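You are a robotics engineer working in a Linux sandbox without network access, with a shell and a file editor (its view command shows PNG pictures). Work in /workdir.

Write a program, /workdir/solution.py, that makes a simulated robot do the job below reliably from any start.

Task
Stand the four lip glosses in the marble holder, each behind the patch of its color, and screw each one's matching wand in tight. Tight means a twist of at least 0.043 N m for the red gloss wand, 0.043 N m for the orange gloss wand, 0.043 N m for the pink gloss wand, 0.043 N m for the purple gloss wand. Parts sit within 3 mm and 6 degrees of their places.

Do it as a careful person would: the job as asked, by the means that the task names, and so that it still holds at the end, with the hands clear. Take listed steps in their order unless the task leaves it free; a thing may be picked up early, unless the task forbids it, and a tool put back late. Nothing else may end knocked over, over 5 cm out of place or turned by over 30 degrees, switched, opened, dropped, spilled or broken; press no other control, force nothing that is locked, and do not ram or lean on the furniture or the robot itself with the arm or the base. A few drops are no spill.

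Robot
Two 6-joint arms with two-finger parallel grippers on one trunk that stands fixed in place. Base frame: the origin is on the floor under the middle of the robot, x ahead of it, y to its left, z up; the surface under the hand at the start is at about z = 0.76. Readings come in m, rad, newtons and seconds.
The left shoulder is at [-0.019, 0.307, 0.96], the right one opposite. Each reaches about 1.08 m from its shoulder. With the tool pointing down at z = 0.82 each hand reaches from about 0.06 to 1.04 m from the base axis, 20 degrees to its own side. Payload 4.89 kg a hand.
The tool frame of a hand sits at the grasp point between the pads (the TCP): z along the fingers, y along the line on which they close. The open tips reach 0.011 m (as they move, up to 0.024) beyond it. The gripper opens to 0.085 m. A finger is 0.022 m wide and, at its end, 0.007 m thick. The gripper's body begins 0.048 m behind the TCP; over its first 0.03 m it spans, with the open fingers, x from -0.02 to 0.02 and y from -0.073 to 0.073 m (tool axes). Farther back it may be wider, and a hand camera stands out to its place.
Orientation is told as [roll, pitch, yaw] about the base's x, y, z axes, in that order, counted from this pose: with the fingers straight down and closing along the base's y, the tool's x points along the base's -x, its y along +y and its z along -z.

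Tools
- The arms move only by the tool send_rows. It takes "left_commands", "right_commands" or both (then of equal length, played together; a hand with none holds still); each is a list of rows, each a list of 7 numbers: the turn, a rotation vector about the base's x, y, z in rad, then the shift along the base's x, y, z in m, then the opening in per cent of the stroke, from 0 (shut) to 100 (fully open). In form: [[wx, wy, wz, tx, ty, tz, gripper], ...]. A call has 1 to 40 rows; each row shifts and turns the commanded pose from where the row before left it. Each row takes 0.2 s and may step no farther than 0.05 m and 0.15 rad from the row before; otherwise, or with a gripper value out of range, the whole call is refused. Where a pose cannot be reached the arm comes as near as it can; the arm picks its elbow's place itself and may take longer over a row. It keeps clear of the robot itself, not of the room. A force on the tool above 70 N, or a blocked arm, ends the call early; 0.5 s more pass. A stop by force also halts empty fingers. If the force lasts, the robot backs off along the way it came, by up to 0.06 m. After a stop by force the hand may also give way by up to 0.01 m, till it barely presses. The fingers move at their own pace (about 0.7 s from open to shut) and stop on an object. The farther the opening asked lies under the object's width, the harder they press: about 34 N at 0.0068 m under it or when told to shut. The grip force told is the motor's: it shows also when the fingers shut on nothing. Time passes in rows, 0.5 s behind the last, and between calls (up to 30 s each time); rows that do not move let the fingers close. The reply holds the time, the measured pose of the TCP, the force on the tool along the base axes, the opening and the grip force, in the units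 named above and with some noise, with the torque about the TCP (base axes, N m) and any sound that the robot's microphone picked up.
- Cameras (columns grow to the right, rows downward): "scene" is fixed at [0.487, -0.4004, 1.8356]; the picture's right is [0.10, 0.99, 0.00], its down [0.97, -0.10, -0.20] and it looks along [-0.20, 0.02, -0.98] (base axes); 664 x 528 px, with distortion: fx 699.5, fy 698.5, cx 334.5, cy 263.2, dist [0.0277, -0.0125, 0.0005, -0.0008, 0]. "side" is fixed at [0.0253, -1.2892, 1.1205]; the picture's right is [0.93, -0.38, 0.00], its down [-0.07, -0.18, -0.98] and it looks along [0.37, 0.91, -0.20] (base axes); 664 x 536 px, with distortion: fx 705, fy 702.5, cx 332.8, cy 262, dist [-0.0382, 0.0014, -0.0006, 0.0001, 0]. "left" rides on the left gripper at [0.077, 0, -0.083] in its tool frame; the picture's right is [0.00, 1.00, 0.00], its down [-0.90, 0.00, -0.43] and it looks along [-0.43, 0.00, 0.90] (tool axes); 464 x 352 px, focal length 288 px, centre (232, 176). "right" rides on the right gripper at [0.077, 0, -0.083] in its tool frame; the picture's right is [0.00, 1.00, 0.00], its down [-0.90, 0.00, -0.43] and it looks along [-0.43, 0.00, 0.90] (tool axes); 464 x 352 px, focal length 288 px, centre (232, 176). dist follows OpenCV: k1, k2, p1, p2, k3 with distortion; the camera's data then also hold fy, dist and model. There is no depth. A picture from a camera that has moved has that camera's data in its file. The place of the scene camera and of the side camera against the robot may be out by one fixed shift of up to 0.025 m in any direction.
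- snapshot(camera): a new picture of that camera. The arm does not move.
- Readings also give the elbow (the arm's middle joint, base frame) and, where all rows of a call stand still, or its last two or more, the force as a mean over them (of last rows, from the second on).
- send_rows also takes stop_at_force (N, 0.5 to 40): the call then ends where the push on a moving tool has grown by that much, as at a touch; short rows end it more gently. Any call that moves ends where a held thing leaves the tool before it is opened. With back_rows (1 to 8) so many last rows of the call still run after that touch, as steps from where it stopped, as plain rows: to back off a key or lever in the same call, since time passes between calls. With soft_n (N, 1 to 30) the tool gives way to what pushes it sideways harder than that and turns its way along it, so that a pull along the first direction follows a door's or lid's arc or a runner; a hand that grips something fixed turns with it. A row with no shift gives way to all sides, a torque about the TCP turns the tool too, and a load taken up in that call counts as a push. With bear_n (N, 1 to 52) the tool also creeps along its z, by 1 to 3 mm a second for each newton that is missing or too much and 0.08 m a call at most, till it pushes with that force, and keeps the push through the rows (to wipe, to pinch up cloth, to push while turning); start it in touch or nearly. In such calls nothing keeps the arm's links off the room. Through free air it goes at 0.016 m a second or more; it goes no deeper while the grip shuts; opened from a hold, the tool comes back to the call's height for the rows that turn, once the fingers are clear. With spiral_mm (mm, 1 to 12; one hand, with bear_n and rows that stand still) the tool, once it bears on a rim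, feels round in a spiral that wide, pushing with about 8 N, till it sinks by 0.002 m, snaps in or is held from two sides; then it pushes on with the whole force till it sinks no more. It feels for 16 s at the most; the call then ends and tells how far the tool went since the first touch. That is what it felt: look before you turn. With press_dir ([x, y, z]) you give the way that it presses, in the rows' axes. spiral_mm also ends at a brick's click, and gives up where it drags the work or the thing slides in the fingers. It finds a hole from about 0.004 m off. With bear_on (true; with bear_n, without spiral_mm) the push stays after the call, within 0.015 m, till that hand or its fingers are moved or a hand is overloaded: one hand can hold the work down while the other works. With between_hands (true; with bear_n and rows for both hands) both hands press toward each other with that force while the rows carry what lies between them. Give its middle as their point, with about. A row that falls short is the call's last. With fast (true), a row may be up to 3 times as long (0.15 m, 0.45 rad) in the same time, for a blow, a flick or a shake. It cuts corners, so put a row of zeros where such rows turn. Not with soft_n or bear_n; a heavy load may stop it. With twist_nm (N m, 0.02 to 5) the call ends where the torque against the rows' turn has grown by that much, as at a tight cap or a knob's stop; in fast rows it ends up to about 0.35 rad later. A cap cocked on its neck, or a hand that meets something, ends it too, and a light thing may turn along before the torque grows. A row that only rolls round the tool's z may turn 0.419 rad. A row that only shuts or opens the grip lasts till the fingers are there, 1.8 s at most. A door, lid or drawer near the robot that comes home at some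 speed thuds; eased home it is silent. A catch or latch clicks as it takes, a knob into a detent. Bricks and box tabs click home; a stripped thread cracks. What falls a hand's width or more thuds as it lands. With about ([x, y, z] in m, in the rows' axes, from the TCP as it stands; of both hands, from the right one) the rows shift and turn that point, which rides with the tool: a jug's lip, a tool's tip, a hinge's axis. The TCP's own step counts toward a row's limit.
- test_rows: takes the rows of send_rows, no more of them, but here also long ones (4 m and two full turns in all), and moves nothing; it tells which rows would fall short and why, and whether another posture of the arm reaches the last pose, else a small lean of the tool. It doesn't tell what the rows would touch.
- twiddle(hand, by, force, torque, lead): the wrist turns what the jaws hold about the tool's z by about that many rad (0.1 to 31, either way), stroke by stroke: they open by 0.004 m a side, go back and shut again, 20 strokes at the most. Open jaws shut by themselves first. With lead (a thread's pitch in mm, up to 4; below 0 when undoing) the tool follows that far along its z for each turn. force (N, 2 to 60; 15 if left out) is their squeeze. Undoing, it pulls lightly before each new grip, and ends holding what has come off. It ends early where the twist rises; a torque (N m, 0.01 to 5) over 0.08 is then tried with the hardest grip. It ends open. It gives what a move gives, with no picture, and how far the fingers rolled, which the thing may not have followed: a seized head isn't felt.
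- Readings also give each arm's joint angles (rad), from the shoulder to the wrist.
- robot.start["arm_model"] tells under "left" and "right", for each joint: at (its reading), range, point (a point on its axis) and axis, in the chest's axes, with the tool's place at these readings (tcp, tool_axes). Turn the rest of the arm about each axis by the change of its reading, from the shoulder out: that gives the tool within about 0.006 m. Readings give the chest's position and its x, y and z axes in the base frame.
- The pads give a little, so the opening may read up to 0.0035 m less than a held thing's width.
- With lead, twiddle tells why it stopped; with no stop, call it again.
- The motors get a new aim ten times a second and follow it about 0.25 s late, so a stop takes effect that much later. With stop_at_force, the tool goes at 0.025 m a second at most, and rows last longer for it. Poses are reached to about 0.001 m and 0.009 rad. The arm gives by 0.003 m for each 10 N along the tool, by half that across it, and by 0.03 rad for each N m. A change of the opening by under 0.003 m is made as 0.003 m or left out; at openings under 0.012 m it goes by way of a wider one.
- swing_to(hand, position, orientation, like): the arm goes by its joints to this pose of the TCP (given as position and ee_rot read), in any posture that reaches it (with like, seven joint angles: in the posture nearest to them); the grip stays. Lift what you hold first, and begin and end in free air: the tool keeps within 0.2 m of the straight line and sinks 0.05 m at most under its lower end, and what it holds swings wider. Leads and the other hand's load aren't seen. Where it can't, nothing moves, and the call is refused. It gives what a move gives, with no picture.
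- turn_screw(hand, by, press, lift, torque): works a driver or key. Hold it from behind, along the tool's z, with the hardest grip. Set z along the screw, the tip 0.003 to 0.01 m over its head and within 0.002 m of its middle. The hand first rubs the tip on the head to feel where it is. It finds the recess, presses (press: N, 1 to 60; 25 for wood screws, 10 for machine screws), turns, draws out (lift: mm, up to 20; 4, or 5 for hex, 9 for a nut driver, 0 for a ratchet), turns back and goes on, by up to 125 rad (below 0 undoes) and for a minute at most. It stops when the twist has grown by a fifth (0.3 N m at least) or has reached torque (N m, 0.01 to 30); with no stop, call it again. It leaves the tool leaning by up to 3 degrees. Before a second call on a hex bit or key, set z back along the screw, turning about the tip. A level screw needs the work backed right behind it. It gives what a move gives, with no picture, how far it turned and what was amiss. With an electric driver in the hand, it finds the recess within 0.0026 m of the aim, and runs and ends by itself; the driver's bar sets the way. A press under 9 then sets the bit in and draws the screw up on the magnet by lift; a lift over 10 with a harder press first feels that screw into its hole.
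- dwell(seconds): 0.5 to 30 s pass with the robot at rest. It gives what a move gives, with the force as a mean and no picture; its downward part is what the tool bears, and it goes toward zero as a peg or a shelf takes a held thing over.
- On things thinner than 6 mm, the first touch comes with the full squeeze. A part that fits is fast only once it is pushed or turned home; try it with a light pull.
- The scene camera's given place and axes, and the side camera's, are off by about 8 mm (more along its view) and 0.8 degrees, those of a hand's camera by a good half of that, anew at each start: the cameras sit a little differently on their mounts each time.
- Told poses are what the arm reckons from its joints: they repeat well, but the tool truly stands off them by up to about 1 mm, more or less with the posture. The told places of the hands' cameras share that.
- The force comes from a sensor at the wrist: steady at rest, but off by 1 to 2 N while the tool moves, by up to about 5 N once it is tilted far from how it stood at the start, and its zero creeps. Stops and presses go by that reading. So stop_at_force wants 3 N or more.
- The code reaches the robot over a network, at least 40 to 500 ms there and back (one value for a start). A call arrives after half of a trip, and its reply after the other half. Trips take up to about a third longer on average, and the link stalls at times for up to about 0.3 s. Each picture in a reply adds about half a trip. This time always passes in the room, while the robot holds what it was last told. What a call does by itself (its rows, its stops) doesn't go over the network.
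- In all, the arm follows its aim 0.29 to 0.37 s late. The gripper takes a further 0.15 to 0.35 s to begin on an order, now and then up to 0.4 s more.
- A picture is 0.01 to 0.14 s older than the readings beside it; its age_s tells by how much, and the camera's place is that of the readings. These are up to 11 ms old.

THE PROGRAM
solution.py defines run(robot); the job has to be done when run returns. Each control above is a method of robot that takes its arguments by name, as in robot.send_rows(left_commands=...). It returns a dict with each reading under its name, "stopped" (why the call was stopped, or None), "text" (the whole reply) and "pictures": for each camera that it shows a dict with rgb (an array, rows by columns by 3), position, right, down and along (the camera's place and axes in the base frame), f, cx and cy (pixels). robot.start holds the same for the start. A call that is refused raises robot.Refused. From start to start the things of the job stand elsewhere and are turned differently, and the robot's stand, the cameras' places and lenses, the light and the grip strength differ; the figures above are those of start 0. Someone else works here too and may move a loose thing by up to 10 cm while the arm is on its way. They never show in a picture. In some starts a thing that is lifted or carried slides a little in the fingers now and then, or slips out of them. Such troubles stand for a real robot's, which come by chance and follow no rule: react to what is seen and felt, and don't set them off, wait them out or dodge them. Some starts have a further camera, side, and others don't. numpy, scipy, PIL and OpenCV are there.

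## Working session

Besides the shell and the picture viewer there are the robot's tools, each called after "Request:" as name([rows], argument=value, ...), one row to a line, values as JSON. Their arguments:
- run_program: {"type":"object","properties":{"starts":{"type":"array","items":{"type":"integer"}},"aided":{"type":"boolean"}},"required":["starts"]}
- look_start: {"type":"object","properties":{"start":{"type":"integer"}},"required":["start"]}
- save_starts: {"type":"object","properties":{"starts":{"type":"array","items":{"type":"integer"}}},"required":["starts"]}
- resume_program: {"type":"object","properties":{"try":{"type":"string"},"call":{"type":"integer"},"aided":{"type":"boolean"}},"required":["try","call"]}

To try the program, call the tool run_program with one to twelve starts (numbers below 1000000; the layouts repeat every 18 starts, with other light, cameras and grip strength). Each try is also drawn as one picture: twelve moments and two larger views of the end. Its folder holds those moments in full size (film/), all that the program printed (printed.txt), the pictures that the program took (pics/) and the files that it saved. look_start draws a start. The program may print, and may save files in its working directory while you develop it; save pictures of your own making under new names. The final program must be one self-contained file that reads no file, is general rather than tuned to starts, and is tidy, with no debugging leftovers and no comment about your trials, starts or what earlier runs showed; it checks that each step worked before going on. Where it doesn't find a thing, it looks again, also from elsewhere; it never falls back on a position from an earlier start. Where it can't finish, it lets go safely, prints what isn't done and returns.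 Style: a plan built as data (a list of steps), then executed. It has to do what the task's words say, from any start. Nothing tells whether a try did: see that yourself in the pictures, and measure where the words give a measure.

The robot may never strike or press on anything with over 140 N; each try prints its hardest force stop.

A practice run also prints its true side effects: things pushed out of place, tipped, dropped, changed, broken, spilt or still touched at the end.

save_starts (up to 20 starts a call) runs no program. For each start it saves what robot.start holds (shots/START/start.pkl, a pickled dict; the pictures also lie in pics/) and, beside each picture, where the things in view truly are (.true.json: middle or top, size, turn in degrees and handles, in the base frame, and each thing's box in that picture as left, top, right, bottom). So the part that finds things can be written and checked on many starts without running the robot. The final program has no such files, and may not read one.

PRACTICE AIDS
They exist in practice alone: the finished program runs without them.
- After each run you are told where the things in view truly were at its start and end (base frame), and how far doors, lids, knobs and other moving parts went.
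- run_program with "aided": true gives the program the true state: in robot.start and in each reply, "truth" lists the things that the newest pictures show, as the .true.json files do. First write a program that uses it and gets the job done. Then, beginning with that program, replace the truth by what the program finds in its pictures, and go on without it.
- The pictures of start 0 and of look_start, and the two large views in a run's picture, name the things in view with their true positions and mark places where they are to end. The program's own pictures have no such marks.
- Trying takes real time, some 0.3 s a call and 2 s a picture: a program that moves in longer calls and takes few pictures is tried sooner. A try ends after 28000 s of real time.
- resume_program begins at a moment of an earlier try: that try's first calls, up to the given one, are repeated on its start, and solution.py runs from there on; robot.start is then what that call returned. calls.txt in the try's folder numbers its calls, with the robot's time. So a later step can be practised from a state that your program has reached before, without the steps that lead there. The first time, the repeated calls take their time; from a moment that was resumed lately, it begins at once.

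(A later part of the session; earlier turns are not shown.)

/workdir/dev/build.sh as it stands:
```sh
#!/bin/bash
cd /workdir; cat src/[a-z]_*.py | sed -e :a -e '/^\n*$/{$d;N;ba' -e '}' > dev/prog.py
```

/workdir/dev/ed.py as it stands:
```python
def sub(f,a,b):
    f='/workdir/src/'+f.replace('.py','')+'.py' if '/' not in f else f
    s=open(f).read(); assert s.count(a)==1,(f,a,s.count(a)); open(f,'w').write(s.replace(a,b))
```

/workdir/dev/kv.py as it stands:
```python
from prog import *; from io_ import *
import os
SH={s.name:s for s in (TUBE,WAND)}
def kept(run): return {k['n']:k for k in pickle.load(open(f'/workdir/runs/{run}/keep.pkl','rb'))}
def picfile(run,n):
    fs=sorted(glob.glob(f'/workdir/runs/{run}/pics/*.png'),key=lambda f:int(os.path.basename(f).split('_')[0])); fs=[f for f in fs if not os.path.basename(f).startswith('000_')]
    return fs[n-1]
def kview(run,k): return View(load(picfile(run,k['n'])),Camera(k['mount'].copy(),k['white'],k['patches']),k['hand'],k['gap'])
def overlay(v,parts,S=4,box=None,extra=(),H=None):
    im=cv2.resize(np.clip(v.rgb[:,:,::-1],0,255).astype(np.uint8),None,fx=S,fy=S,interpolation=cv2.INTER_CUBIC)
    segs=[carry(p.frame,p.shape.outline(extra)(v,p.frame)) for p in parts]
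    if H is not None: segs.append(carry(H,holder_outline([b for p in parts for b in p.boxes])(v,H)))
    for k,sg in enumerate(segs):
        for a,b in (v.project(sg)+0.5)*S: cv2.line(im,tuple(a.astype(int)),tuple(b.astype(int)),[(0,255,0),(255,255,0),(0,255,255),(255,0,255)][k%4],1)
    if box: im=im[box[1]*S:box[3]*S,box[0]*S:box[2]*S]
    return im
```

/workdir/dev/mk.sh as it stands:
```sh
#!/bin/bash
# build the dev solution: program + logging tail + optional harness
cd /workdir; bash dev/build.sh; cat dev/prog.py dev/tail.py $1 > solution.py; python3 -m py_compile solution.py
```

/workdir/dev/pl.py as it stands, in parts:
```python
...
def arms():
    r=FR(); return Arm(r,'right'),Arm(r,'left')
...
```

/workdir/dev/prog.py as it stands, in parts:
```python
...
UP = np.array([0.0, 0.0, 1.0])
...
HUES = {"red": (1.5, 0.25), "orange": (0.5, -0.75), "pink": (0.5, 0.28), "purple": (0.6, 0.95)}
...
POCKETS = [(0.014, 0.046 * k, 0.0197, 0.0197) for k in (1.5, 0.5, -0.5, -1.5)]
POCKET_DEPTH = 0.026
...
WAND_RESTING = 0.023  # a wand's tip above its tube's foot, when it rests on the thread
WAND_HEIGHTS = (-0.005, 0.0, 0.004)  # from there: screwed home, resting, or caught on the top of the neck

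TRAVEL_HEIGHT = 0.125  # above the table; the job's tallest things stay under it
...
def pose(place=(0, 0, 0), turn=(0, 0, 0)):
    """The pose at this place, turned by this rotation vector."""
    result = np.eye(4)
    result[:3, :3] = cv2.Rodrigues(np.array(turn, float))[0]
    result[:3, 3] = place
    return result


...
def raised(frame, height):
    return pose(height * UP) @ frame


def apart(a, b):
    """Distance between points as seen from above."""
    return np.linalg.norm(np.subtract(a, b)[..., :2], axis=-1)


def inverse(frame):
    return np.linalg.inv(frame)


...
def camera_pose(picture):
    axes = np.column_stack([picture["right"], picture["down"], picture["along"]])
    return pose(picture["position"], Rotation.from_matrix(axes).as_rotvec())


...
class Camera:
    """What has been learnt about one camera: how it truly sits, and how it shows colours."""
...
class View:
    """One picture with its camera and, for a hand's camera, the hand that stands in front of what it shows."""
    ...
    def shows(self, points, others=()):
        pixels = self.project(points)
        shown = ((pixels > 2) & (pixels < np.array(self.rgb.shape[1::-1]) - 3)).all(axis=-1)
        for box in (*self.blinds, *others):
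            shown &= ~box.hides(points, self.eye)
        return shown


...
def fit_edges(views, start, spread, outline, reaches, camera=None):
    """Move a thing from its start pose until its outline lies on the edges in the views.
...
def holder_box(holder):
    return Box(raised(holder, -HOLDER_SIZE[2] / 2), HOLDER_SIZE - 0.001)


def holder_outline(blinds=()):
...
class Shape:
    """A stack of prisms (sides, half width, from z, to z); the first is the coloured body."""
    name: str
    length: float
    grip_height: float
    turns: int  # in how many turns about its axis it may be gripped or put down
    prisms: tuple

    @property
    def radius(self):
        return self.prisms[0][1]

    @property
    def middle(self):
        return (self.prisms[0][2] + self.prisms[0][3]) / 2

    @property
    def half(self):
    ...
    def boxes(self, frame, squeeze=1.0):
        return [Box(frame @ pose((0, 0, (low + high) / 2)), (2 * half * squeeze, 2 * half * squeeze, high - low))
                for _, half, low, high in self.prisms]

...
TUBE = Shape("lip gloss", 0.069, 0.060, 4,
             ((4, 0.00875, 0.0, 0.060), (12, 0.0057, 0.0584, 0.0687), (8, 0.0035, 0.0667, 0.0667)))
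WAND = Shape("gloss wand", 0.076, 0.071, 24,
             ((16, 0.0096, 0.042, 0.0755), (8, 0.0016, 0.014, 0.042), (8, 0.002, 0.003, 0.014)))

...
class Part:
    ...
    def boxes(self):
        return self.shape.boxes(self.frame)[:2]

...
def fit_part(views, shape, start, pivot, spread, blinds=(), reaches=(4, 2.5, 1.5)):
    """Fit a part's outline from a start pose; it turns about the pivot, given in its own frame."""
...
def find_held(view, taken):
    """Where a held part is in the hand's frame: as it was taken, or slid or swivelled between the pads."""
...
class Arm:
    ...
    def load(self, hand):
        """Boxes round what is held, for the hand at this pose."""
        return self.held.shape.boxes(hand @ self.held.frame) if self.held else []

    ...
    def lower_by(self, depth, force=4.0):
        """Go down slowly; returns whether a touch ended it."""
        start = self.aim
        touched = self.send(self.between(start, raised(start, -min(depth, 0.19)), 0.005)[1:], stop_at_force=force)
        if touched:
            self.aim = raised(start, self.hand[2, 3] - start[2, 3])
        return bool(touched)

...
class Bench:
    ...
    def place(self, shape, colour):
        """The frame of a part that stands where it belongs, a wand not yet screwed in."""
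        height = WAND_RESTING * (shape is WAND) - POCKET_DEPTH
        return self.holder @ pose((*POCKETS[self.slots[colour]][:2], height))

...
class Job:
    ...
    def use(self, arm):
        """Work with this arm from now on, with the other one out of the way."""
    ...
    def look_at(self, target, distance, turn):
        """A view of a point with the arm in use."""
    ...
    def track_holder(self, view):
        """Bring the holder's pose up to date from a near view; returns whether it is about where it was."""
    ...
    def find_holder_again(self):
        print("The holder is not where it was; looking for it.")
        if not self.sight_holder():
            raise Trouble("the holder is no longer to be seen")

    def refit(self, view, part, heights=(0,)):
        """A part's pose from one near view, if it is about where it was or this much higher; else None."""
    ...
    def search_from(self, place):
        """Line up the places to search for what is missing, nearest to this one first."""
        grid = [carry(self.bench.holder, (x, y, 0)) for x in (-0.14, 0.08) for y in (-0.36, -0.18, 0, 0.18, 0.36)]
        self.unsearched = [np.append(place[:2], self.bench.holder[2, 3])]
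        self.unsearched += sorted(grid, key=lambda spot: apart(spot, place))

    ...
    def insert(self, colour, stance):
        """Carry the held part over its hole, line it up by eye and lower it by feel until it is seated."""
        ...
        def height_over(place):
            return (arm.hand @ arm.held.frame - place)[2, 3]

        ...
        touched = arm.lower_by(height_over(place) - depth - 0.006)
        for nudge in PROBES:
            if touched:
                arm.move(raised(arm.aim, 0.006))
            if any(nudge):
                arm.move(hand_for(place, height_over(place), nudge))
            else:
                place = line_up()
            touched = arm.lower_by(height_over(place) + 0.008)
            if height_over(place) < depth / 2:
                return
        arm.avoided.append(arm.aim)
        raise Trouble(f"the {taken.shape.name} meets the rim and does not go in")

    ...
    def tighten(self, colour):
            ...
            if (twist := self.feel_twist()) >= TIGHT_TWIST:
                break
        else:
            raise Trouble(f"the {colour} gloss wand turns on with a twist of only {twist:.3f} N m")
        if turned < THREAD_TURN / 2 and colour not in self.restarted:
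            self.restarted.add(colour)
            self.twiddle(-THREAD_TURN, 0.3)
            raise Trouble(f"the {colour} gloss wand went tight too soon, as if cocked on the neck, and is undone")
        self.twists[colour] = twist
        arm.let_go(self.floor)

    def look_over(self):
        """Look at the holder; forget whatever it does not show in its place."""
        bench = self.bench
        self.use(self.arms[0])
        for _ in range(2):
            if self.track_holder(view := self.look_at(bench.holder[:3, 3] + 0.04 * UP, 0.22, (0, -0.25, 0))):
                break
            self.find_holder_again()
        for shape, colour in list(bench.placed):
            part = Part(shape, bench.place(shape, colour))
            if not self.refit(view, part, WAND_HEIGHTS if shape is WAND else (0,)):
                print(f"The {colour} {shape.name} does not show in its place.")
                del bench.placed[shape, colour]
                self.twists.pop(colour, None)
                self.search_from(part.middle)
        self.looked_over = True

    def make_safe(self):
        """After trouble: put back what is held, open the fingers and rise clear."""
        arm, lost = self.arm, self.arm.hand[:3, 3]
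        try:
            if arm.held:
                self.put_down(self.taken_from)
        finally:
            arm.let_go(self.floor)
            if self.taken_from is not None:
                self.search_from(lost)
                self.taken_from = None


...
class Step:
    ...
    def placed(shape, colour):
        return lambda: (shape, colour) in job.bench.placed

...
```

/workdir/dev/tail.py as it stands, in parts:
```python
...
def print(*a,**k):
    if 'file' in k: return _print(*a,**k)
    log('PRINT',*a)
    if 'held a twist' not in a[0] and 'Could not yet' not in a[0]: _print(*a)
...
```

```bash
cd /workdir; python3 - <<'F'
import cv2,numpy as np
ims=[cv2.resize(cv2.imread(f'/workdir/runs/027_start14173/pics/{n}_right.png')[110:290,150:320],None,fx=2.4,fy=2.4,interpolation=cv2.INTER_CUBIC) for n in ('121','128','148')]
cv2.imwrite('/workdir/dev/z.png',np.hstack(ims))
F
awk '$1>=100 && $1<=150' runs/027_start14173/calls.txt | awk '{printf "%s:%s:%s ",$1,$2,substr($4,1,4)}'
```

```text
100:154.5:send 101:157.4:send 102:157.4:snap 103:158.7:send 104:160.0:send 105:161.1:send 106:161.1:snap 107:162.4:send 108:163.6:send 109:164.7:send 110:165.7:send 111:167.0:send 112:168.1:send 113:169.1:send 114:170.3:send 115:171.3:send 116:172.4:send 117:173.7:send 118:174.7:send 119:175.8:send 120:177.0:send 121:178.0:send 122:178.1:snap 123:179.4:send 124:179.5:snap 125:180.8:send 126:182.0:send 127:183.1:send 128:184.1:send 129:185.4:send 130:186.4:send 131:187.5:send 132:188.7:send 133:189.8:send 134:190.8:send 135:192.2:send 136:193.2:send 137:194.2:send 138:195.4:send 139:198.1:send 140:203.1:send 141:204.6:send 142:206.0:send 143:207.4:send 144:208.5:send 145:211.2:send 146:211.2:snap 147:213.3:send 148:213.3:snap 149:216.6:send 150:216.6:snap 
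```

View /workdir/dev/z.png

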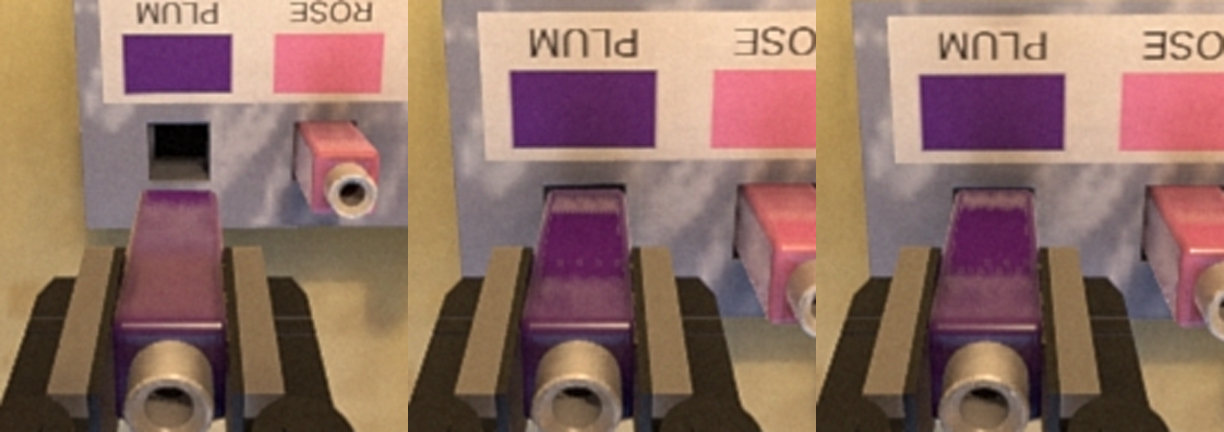

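```bash
cd /workdir/dev; cp ../solution.py prog_027.py; python3 - <<'F'
from ed import sub
s=open('/workdir/src/g_job.py').read()
a=s[s.index('    def look_over(self):'):s.index('    def make_safe(self):')]
b='''    def look_over(self):
        """Look at the holder, if need be from several sides; forget whatever no view shows in its place."""
        bench, unseen = self.bench, list(self.bench.placed)
        self.use(self.arms[0])
        for turn in ((0, -0.25, 0), (0.4, -0.1, 0), (-0.4, -0.1, 0)):
            view = self.look_at(bench.holder[:3, 3] + 0.04 * UP, 0.22, turn)
            if not self.track_holder(view):
                self.find_holder_again()
            for shape, colour in list(unseen):
                if self.refit(view, Part(shape, bench.place(shape, colour)), WAND_HEIGHTS if shape is WAND else (0,)):
                    # A wand at this height stands in its tube, of which it hides much.
                    unseen = [key for key in unseen if key not in ((shape, colour), (TUBE, colour))]
            if not unseen:
                break
        for shape, colour in unseen:
            print(f"The {colour} {shape.name} does not show in its place.")
            del bench.placed[shape, colour]
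            self.twists.pop(colour, None)
            self.search_from(bench.place(shape, colour)[:3, 3])
        self.looked_over = True

'''
sub('g_job',a,b)
sub('g_job','''        self.twists[colour] = twist
''','''        self.twists[colour] = twist
        bench.placed[WAND, colour] = raised(bench.placed[TUBE, colour], WAND_RESTING + WAND_HEIGHTS[0])
''')
F
cd ..; bash dev/mk.sh; awk 'length>120' dev/prog.py; cd dev; cat > lo2.py <<'F'
from kv import *
ab=[]; pr=[]
for run in sorted(os.path.basename(r) for r in glob.glob('/workdir/runs/026_*'))[:8]:
    for k in kept(run).values():
        H=k['holder']
        if H is None or k['held'] or not k['placed']: continue
        v=None
        for j,c in enumerate(HUES):
            t=H@pose((*POCKETS[j][:2],-POCKET_DEPTH)); w=Part(WAND,raised(t,WAND_RESTING))
            if ('lip gloss',c) not in k['placed'] or ('gloss wand',c) in k['placed']: continue
            if apart(k['hand'][:3,3],t[:3,3])<0.03 and len(k['placed'])>=4: continue
            v=v or kview(run,k)
            if not v.shows(w.middle) or np.linalg.norm(v.eye-w.middle)>0.3: continue
            bl=[holder_box(H)]+[b for (s,cc),f in k['placed'].items() for b in Part(SH[s],H@f).boxes]
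            fit=max((fit_part([v],WAND,raised(w.frame,h),pose(WAND.middle*UP),[0.002,0.002,0,0,0,0],bl,(6,3,1.5)) for h in WAND_HEIGHTS),key=lambda f:f.support)
            ab.append(fit.support*(apart(fit.middle,w.middle)<0.006))
print('support of a wand that is not there',len(ab),np.round(np.percentile(ab,[50,90,99,100]),2))
F
python3 lo2.py
```

```text
support of a wand that is not there 193 [0.33 0.45 0.7  0.74]
```

Request:
run_program(starts=[2001,14173])

```text
start 2001: the program ran to its end; ended at 593 s after 239 calls; force stops 0; side effects: none; picture: runs/028_start2001/film.png
truly, at the start (base frame, m): red lip gloss middle [0.685, 0.0, 0.794], turned 51.0 degrees; orange lip gloss middle [0.594, -0.153, 0.794], turned -60.0 degrees; pink lip gloss middle [0.661, 0.077, 0.794], turned 7.0 degrees; purple lip gloss middle [0.607, -0.193, 0.794], turned -56.0 degrees; red gloss wand middle [0.867, -0.336, 0.808], turned -66.0 degrees; orange gloss wand middle [0.79, -0.37, 0.808], turned -66.0 degrees; pink gloss wand middle [0.906, -0.319, 0.808], turned -66.0 degrees; purple gloss wand middle [0.829, -0.353, 0.808], turned -66.0 degrees; wand block middle [0.848, -0.344, 0.786], turned -66.0 degrees; marble holder middle [0.764, -0.141, 0.778], turned -45.0 degrees; face cloth middle [0.631, 0.347, 0.763], its own corners [[0.441, 0.335, 0.764], [0.635, 0.162, 0.763], [0.812, 0.356, 0.763], [0.619, 0.529, 0.765]], 100% lying open; brush washing bowl middle [0.806, 0.184, 0.786], turned -45.0 degrees
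truly, at the end (base frame, m): red lip gloss middle [0.725, -0.083, 0.805], turned 45.0 degrees; orange lip gloss middle [0.757, -0.115, 0.805], turned -135.0 degrees; pink lip gloss middle [0.79, -0.148, 0.804], turned 45.0 degrees; purple lip gloss middle [0.822, -0.18, 0.805], turned -45.0 degrees; red gloss wand middle [0.725, -0.083, 0.826], turned -66.0 degrees; orange gloss wand middle [0.757, -0.115, 0.826], turned -67.0 degrees; pink gloss wand middle [0.79, -0.148, 0.826], turned -66.0 degrees; purple gloss wand middle [0.822, -0.18, 0.826], turned -67.0 degrees
truly, parts that move: silver hair clip arm turns from 0 (shut) to 24 (open) degrees: -0 at the start, -0 to -0 on the way, -0 at the end; gold hair clip arm turns from 0 (shut) to 24 (open) degrees: -0 at the start, -0 to -0 on the way, -0 at the end; mirror light knob turns from 0 (shut) to 120 (open) degrees: 0 at the start, 0 to 0 on the way, 0 at the end; palette lid turns from 0 (shut) to 135 (open) degrees: -0 at the start, -0 to -0 on the way, -0 at the end
All steps are done.

start 14173: the program ran to its end; ended at 584 s after 241 calls; force stops 0; side effects: none; picture: runs/028_start14173/film.png
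truly, at the start (base frame, m): red lip gloss middle [0.491, -0.335, 0.794], turned -104.0 degrees; orange lip gloss middle [0.409, -0.253, 0.794], turned 152.0 degrees; pink lip gloss middle [0.513, -0.273, 0.794], turned 73.0 degrees; purple lip gloss middle [0.332, -0.451, 0.794], turned -107.0 degrees; red gloss wand middle [0.458, -0.728, 0.808], turned -96.0 degrees; orange gloss wand middle [0.374, -0.72, 0.808], turned -96.0 degrees; pink gloss wand middle [0.499, -0.732, 0.808], turned -96.0 degrees; purple gloss wand middle [0.416, -0.724, 0.808], turned -96.0 degrees; face cloth middle [0.742, -0.052, 0.763], its own corners [[0.599, 0.075, 0.764], [0.613, -0.184, 0.763], [0.876, -0.173, 0.763], [0.861, 0.086, 0.765]], 100% lying open; wand block middle [0.437, -0.726, 0.786], turned -96.0 degrees; brush washing bowl middle [0.75, -0.29, 0.786], turned -90.0 degrees
truly, at the end (base frame, m): red lip gloss middle [0.504, -0.42, 0.805], turned -90.0 degrees; orange lip gloss middle [0.504, -0.467, 0.805], turned 180.0 degrees; pink lip gloss middle [0.504, -0.513, 0.805], turned 90.0 degrees; purple lip gloss middle [0.504, -0.559, 0.805], turned -90.0 degrees; red gloss wand middle [0.504, -0.42, 0.826], turned -96.0 degrees; orange gloss wand middle [0.504, -0.467, 0.826], turned -95.0 degrees; pink gloss wand middle [0.504, -0.513, 0.826], turned -95.0 degrees; purple gloss wand middle [0.504, -0.559, 0.826], turned -96.0 degrees; wand block middle [0.437, -0.726, 0.786], turned -96.0 degrees
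truly, parts that move: silver hair clip arm turns from 0 (shut) to 24 (open) degrees: -0 at the start, -0 to -0 on the way, -0 at the end; gold hair clip arm turns from 0 (shut) to 24 (open) degrees: -0 at the start, -0 to -0 on the way, -0 at the end; mirror light knob turns from 0 (shut) to 120 (open) degrees: 0 at the start, 0 to 0 on the way, 0 at the end; palette lid turns from 0 (shut) to 135 (open) degrees: -0 at the start, -0 to -0 on the way, -0 at the end
All steps are done.
```

```bash
cd /workdir/dev; grep -A22 "bring lip gloss purple" ../runs/028_start14173/log.txt | cut -c1-150; cat > rim.py <<'F'
from kv import *
K=kept('028_start14173'); ks=[k for k in K.values() if k['held'] and k['held'][0]=='lip gloss']; k=ks[-1]
bc=inverse(camera_pose(load(picfile('028_start14173',k['n']))))@k['hand']
H=k['holder']; print('good run',np.round(k['hand'][:3,3],4),np.round(k['held'][1][:3,3],4),k['gap'])
for n in ('121','124','128','146','148'):
    p=load(f'/workdir/runs/027_start14173/pics/{n}_right.png'); hand=camera_pose(p)@bc
    v=View(p,Camera(k['mount'].copy(),k['white'],k['patches']),hand,k['gap'])
    h=find_held(v,Part(TUBE,k['held'][1])); f=hand@h.frame
    H2,s=fit_edges([v],H,[0.003,0.003,0,0,0,0.02],holder_outline(TUBE.boxes(f)),(6,3,1.5))
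    fr=max((fit_part([v],TUBE,f@pose((0,0,0.06),(0,sw,0))@pose((0,0,-0.06)),pose(0.06*UP),[0.003,0.002,0.003,0.03,0.1,0.1]) for sw in (-0.1,0,0.1)),key=lambda q:q.support)
    P=H2@pose((*POCKETS[3][:2],0))
    for name,q,sup in (('held',f,h.support),('free',fr.frame,fr.support)):
        r=inverse(P)@q; print(n,name,round(sup,2),'foot from mouth',np.round(r[:3,3]*1e3,1),'turn deg',np.round(np.degrees(cv2.Rodrigues(r[:3,:3])[0].ravel()),1),'holder',round(s,2))
F
python3 rim.py; sed -i 's/^print(.support of a wand.*/print(len(ab),np.round(sorted(ab)[-22:],2))/' lo2.py; python3 lo2.py
```

```text
[ 136.5 #32 c85] ==== bring lip gloss purple
[ 136.5 #32 c85] transfer ('right', 0.2, 'lean', 0.15, [0.0, 0.0, 60.0], 17.5, 36.5, 0.02, 0.02) 0.0s
[ 139.4 #33 c87]    refit lip gloss 0.78 [0.4, -0.1, -0.0]
[ 147.7 #34 c92]    held 0.7 foot [8.8, 1.3, -59.8] d [0.8, 1.3, 0.1] tilt [-0.145  0.   ] 0.3s
[ 147.7 #34 c92]    holder True 0.91 [489.4, -488.8, 796.9] -0.1
[ 147.7 #34 c92]    miss [1.0, 0.9, 84.6]
[ 152.0 #35 c95]    held 0.65 foot [8.5, 1.0, -59.8] d [0.5, 1.0, 0.1] tilt [-0.145  0.   ] 0.3s
[ 152.0 #35 c95]    holder True 0.94 [489.4, -488.5, 796.9] -0.2
[ 152.0 #35 c95]    miss [0.1, -0.6, 31.3]
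[ 155.7 #35 c97]     send_rows right [0.5037, -0.5586, 0.8307] [-0.1, 0.3, 1.3] 0.0178 stopped in row 8 (right hand): touch
[ 158.4 #36 c100]    refit lip gloss 0.75 [0.1, -0.2, 0.0]
[ 158.4 #36 c100] ==== bring gloss wand red
[ 163.7 #38 c104] observe [ 0.499 -0.731  0.83 ] 0.07 2.0s 2
[ 163.7 #38 c104]        gU* [0.4987, -0.7309, 0.8295] s0.83 m1.26 pink+0.64
[ 169.9 #40 c108] observe [ 0.457 -0.727  0.829] 0.07 1.1s 2
[ 169.9 #40 c108]        gU* [0.4568, -0.7266, 0.8296] s0.76 m1.17 red+1.07
[ 175.3 #42 c112] observe [ 0.415 -0.722  0.828] 0.07 2.6s 2
[ 175.3 #42 c112]        gU* [0.4155, -0.7226, 0.8288] s0.67 m1.11 purple+0.74
[ 182.1 #44 c116] observe [ 0.373 -0.718  0.829] 0.07 2.7s 2
[ 182.1 #44 c116]        gU* [0.3736, -0.7183, 0.8292] s0.79 m1.21 orange+0.75
[ 182.1 #44 c116] transfer ('right', 0.0, 'lean', 0.0, [0.0, 0.0, 71.0], 19.2, 38.2, 0.0, 0.0) 0.0s
[ 187.4 #45 c118]    refit gloss wand 0.68 [0.3, -0.8, -0.0]
[ 196.2 #46 c123]    held 0.8 foot [-0.0, 1.1, -70.5] d [-0.1, 1.1, -0.0] tilt [-0.002 -0.001] 0.3s
good run [ 0.5034 -0.559   0.8626] [ 0.0088  0.0013 -0.0598] 0.0178
121 held 0.69 foot from mouth [ 0.9  1.4 58.7] turn deg [ 0.   0.5 -0.3] holder 0.77
121 free 0.86 foot from mouth [ 4.1  1.3 61. ] turn deg [-0.3 -3.5 -0.5] holder 0.77
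124 held 0.72 foot from mouth [-1.5 -0.   5.6] turn deg [-0.2  0.1  0.3] holder 0.81
124 free 0.85 foot from mouth [ 1.4 -0.   8. ] turn deg [-0.5 -3.6 -0.4] holder 0.81
128 held 0.77 foot from mouth [-0.8 -0.   3.8] turn deg [-0.   0.3 -0.2] holder 0.84
128 free 0.82 foot from mouth [-1.8  0.2  6.7] turn deg [-0.3 -0.5  1.5] holder 0.84
146 held 0.7 foot from mouth [-1.9  0.5  4.1] turn deg [-0.   0.1 -0. ] holder 0.82
146 free 0.76 foot from mouth [-9.1  1.   5. ] turn deg [0.8 6.  0.4] holder 0.82
148 held 0.63 foot from mouth [-1.3 -0.1  4. ] turn deg [ 0.   0.3 -0. ] holder 0.78
148 free 0.76 foot from mouth [2.3 0.2 5.1] turn deg [ 0.2 -3.3 -0.4] holder 0.78
193 [0.44 0.45 0.45 0.45 0.45 0.46 0.46 0.47 0.47 0.48 0.5  0.5  0.51 0.52
 0.52 0.54 0.56 0.6  0.69 0.7  0.71 0.74]
```

```bash
cd /workdir/dev; cat ../runs/02[468]_*/log.txt | grep "touch" | sed 's/.*stopped in row \([0-9]*\).*/\1/' | sort -n | uniq -c | tr '\n' ';'; echo; python3 - <<'F'
from kv import *
fs=[picfile('028_start14173',35)]+[f'/workdir/runs/027_start14173/pics/{n}_right.png' for n in ('124','146')]
ims=[cv2.resize(cv2.imread(f)[165:295,190:275],None,fx=4.6,fy=4.6,interpolation=cv2.INTER_CUBIC) for f in fs]
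cv2.imwrite('z.png',np.hstack(ims))
F
```

```text
      1 3;     19 4;      2 5;      3 7;     43 8;     58 9;     44 12;     60 13;      1 18;
```

View /workdir/dev/z.png

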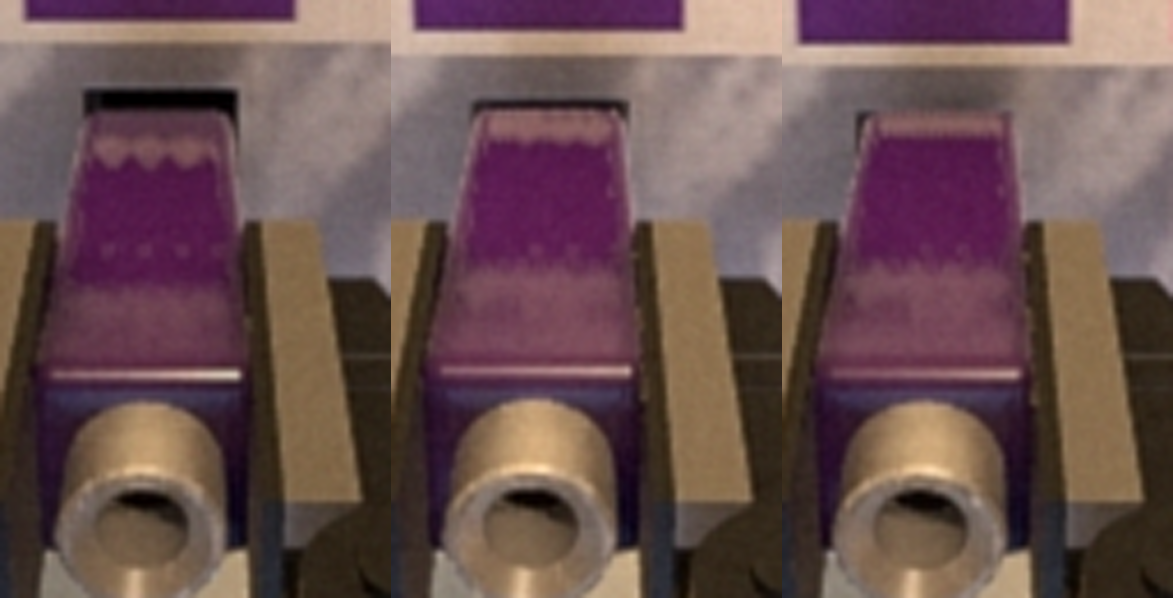

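```bash
cd /workdir/dev; cat > rim2.py <<'F'
import re,glob,sys,numpy as np
for f in sorted(sum((glob.glob(f'/workdir/runs/{p}_*/log.txt') for p in sys.argv[1:]),[])):
    for blk in open(f).read().split('==== ')[1:]:
        if not blk.startswith('bring'): continue
        T=[(np.array(eval(m[1])),eval(m[2]),int(m[3])) for m in re.finditer(r'send_rows \w+ (\[.*?\]) (\[.*?\]) \S+ stopped in row (\d+) .*touch',blk)]
        if len(T)<2: continue
        a=np.radians(float(re.findall(r'holder \w+ \S+ \[.*?\] (\S+)',blk)[-1])); R=np.array([[np.cos(a),-np.sin(a),0],[np.sin(a),np.cos(a),0],[0,0,1]])
        print(f.split('/')[3][-8:],blk.split('\n')[0][6:22],'lean',re.findall(r"'lean', (\S+),",blk)[-1],[np.round((t[0]-T[-1][0])@R*1e3,1).tolist() for t in T[:-1]][:5],'miss',re.findall(r'miss \[(\S+, \S+),',blk)[1:])
F
python3 rim2.py 024 026 028 | cut -c1-230
```

```text
start102 lip gloss red lean 0.0 [[0.3, -0.2, 20.5]] miss ['-0.3, 0.2', '-0.2, 0.0']
start104 lip gloss red lean 0.0 [[-0.2, -0.3, 20.3]] miss ['-0.4, -0.0', '-0.1, -0.1']
start108 lip gloss purple lean 0.0 [[-1.8, 0.5, 25.3], [-1.6, 0.0, 25.1], [-0.5, -0.1, 21.5], [-3.6, 0.1, 25.8]] miss ['-0.1, -0.1', '-0.2, -0.2']
start111 lip gloss pink lean 0.0 [[-1.3, -0.6, 24.9], [-1.1, -0.2, 25.0]] miss ['0.3, -0.1', '-0.0, 0.2']
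start112 lip gloss orange lean 0.0 [[0.1, -0.1, 20.6]] miss ['1.1, -0.1', '0.3, 0.4', '0.0, 0.0']
start112 lip gloss pink lean 0.0 [[-0.1, -0.3, 22.4]] miss ['0.7, 0.1', '0.2, -0.3']
start117 lip gloss orange lean -0.7 [[-109.5, 218.3, -46.2]] miss ['-1.7, -0.4', '-0.5, -0.7', '0.4, 0.0']
start117 lip gloss pink lean 0.0 [[-0.4, 0.1, 18.1]] miss ['-0.3, -0.5', '0.0, -0.0']
start119 lip gloss orange lean 0.0 [[-0.5, -0.9, 24.7]] miss ['0.2, -0.9', '0.0, 0.4', '0.1, -0.4']
start119 lip gloss purple lean -0.15 [[-0.4, 0.2, 24.5]] miss ['-0.2, 0.0', '0.1, -0.1']
start120 lip gloss red lean 0.0 [[-0.2, 0.2, 24.2]] miss ['0.1, 0.1', '-0.1, -0.5']
start120 lip gloss orange lean 0.0 [[0.1, -0.1, 24.3], [-0.6, -0.2, 24.5], [0.8, -0.9, 24.2], [-0.7, -0.2, 24.3], [1.8, -0.4, 25.9]] miss ['0.5, 0.7', '0.5, 0.7', '-0.3, -0.0', '-0.0, -0.1', '-1.8, -0.8', '-0.1, 0.3']
start120 lip gloss purple lean 0.0 [[-0.2, -0.1, 23.9]] miss ['-0.6, 0.3', '0.4, 0.1']
start122 lip gloss red lean 0.0 [[0.3, 0.4, 24.1]] miss ['0.7, 0.5', '-0.1, -0.2', '0.2, -0.1']
```

```bash
cd /workdir/dev; python3 - <<'F'
from ed import sub
sub('g_job','''            touched = arm.lower_by(height_over(place) + 0.008)
            if height_over(place) < depth / 2:
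                return
''','''            for _ in range(2):  # grazing the rim on the way in also stops the hand
                touched = arm.lower_by(height_over(place) + 0.008)
                if height_over(place) < depth / 2:
                    return
''')
sub('g_job','''                if self.refit(view, Part(shape, bench.place(shape, colour)), WAND_HEIGHTS if shape is WAND else (0,)):
''','''                seen = self.refit(view, Part(shape, bench.place(shape, colour)), WAND_HEIGHTS if shape is WAND else (0,))
                if seen and seen.support > 0.55:
''')
s=open('/workdir/src/g_job.py').read()
s=s.replace('''                seen = self.refit(view, Part(shape, bench.place(shape, colour)), WAND_HEIGHTS if shape is WAND else (0,))
''','''                seen = self.refit(view, Part(shape, bench.place(shape, colour)), shape.seats)
''').replace("WAND_HEIGHTS if shape is WAND else (0,)","shape.seats").replace("WAND_RESTING + WAND_HEIGHTS[0]","WAND_RESTING + WAND_HOME").replace("WAND_HEIGHTS","WAND.seats")
open('/workdir/src/g_job.py','w').write(s)
sub('a_head','''WAND_HEIGHTS = (-0.005, 0.0, 0.004)  # from there: screwed home, resting, or caught on the top of the neck
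''','''WAND_HOME, WAND_CAUGHT = -0.005, 0.004  # from there: screwed home, or caught on the top of the neck
''')
sub('d_parts','''    prisms: tuple

''','''    prisms: tuple
    seats: tuple = (0.0,)  # the heights over its place at which it may sit

''')
sub('d_parts','''(8, 0.002, 0.003, 0.014)))''','''(8, 0.002, 0.003, 0.014)),
             (WAND_HOME, 0.0, WAND_CAUGHT))''')
F
cd ..; bash dev/mk.sh; awk 'length>120' dev/prog.py; grep -n "WAND_HEIGHTS" dev/prog.py; diff dev/prog_027.py dev/prog.py | grep '^>' | cut -c1-125; python3 -c "
import sys; sys.path.insert(0,'dev'); import prog; print(prog.WAND.seats, prog.TUBE.seats)"
```

```text
> WAND_HOME, WAND_CAUGHT = -0.005, 0.004  # from there: screwed home, or caught on the top of the neck
>     seats: tuple = (0.0,)  # the heights over its place at which it may sit
>              ((16, 0.0096, 0.042, 0.0755), (8, 0.0016, 0.014, 0.042), (8, 0.002, 0.003, 0.014)),
>              (WAND_HOME, 0.0, WAND_CAUGHT))
>             for _ in range(2):  # grazing the rim on the way in also stops the hand
>                 touched = arm.lower_by(height_over(place) + 0.008)
>                 if height_over(place) < depth / 2:
>                     return
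>         seen = self.refit(self.arm.look(), part, shape.seats)
>             self.come_down_on(wand(), stance, hold, WAND.seats, follow=False)
>         bench.placed[WAND, colour] = raised(bench.placed[TUBE, colour], WAND_RESTING + WAND_HOME)
>         """Look at the holder, if need be from several sides; forget whatever no view shows in its place."""
>         bench, unseen = self.bench, list(self.bench.placed)
>         for turn in ((0, -0.25, 0), (0.4, -0.1, 0), (-0.4, -0.1, 0)):
>             view = self.look_at(bench.holder[:3, 3] + 0.04 * UP, 0.22, turn)
>             if not self.track_holder(view):
>                 self.find_holder_again()
>             for shape, colour in list(unseen):
>                 seen = self.refit(view, Part(shape, bench.place(shape, colour)), shape.seats)
>                 if seen and seen.support > 0.55:
>                     # A wand at this height stands in its tube, of which it hides much.
>                     unseen = [key for key in unseen if key not in ((shape, colour), (TUBE, colour))]
>             if not unseen:
>         for shape, colour in unseen:
>             print(f"The {colour} {shape.name} does not show in its place.")
>             del bench.placed[shape, colour]
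>             self.twists.pop(colour, None)
>             self.search_from(bench.place(shape, colour)[:3, 3])
(-0.005, 0.0, 0.004) (0.0,)
```

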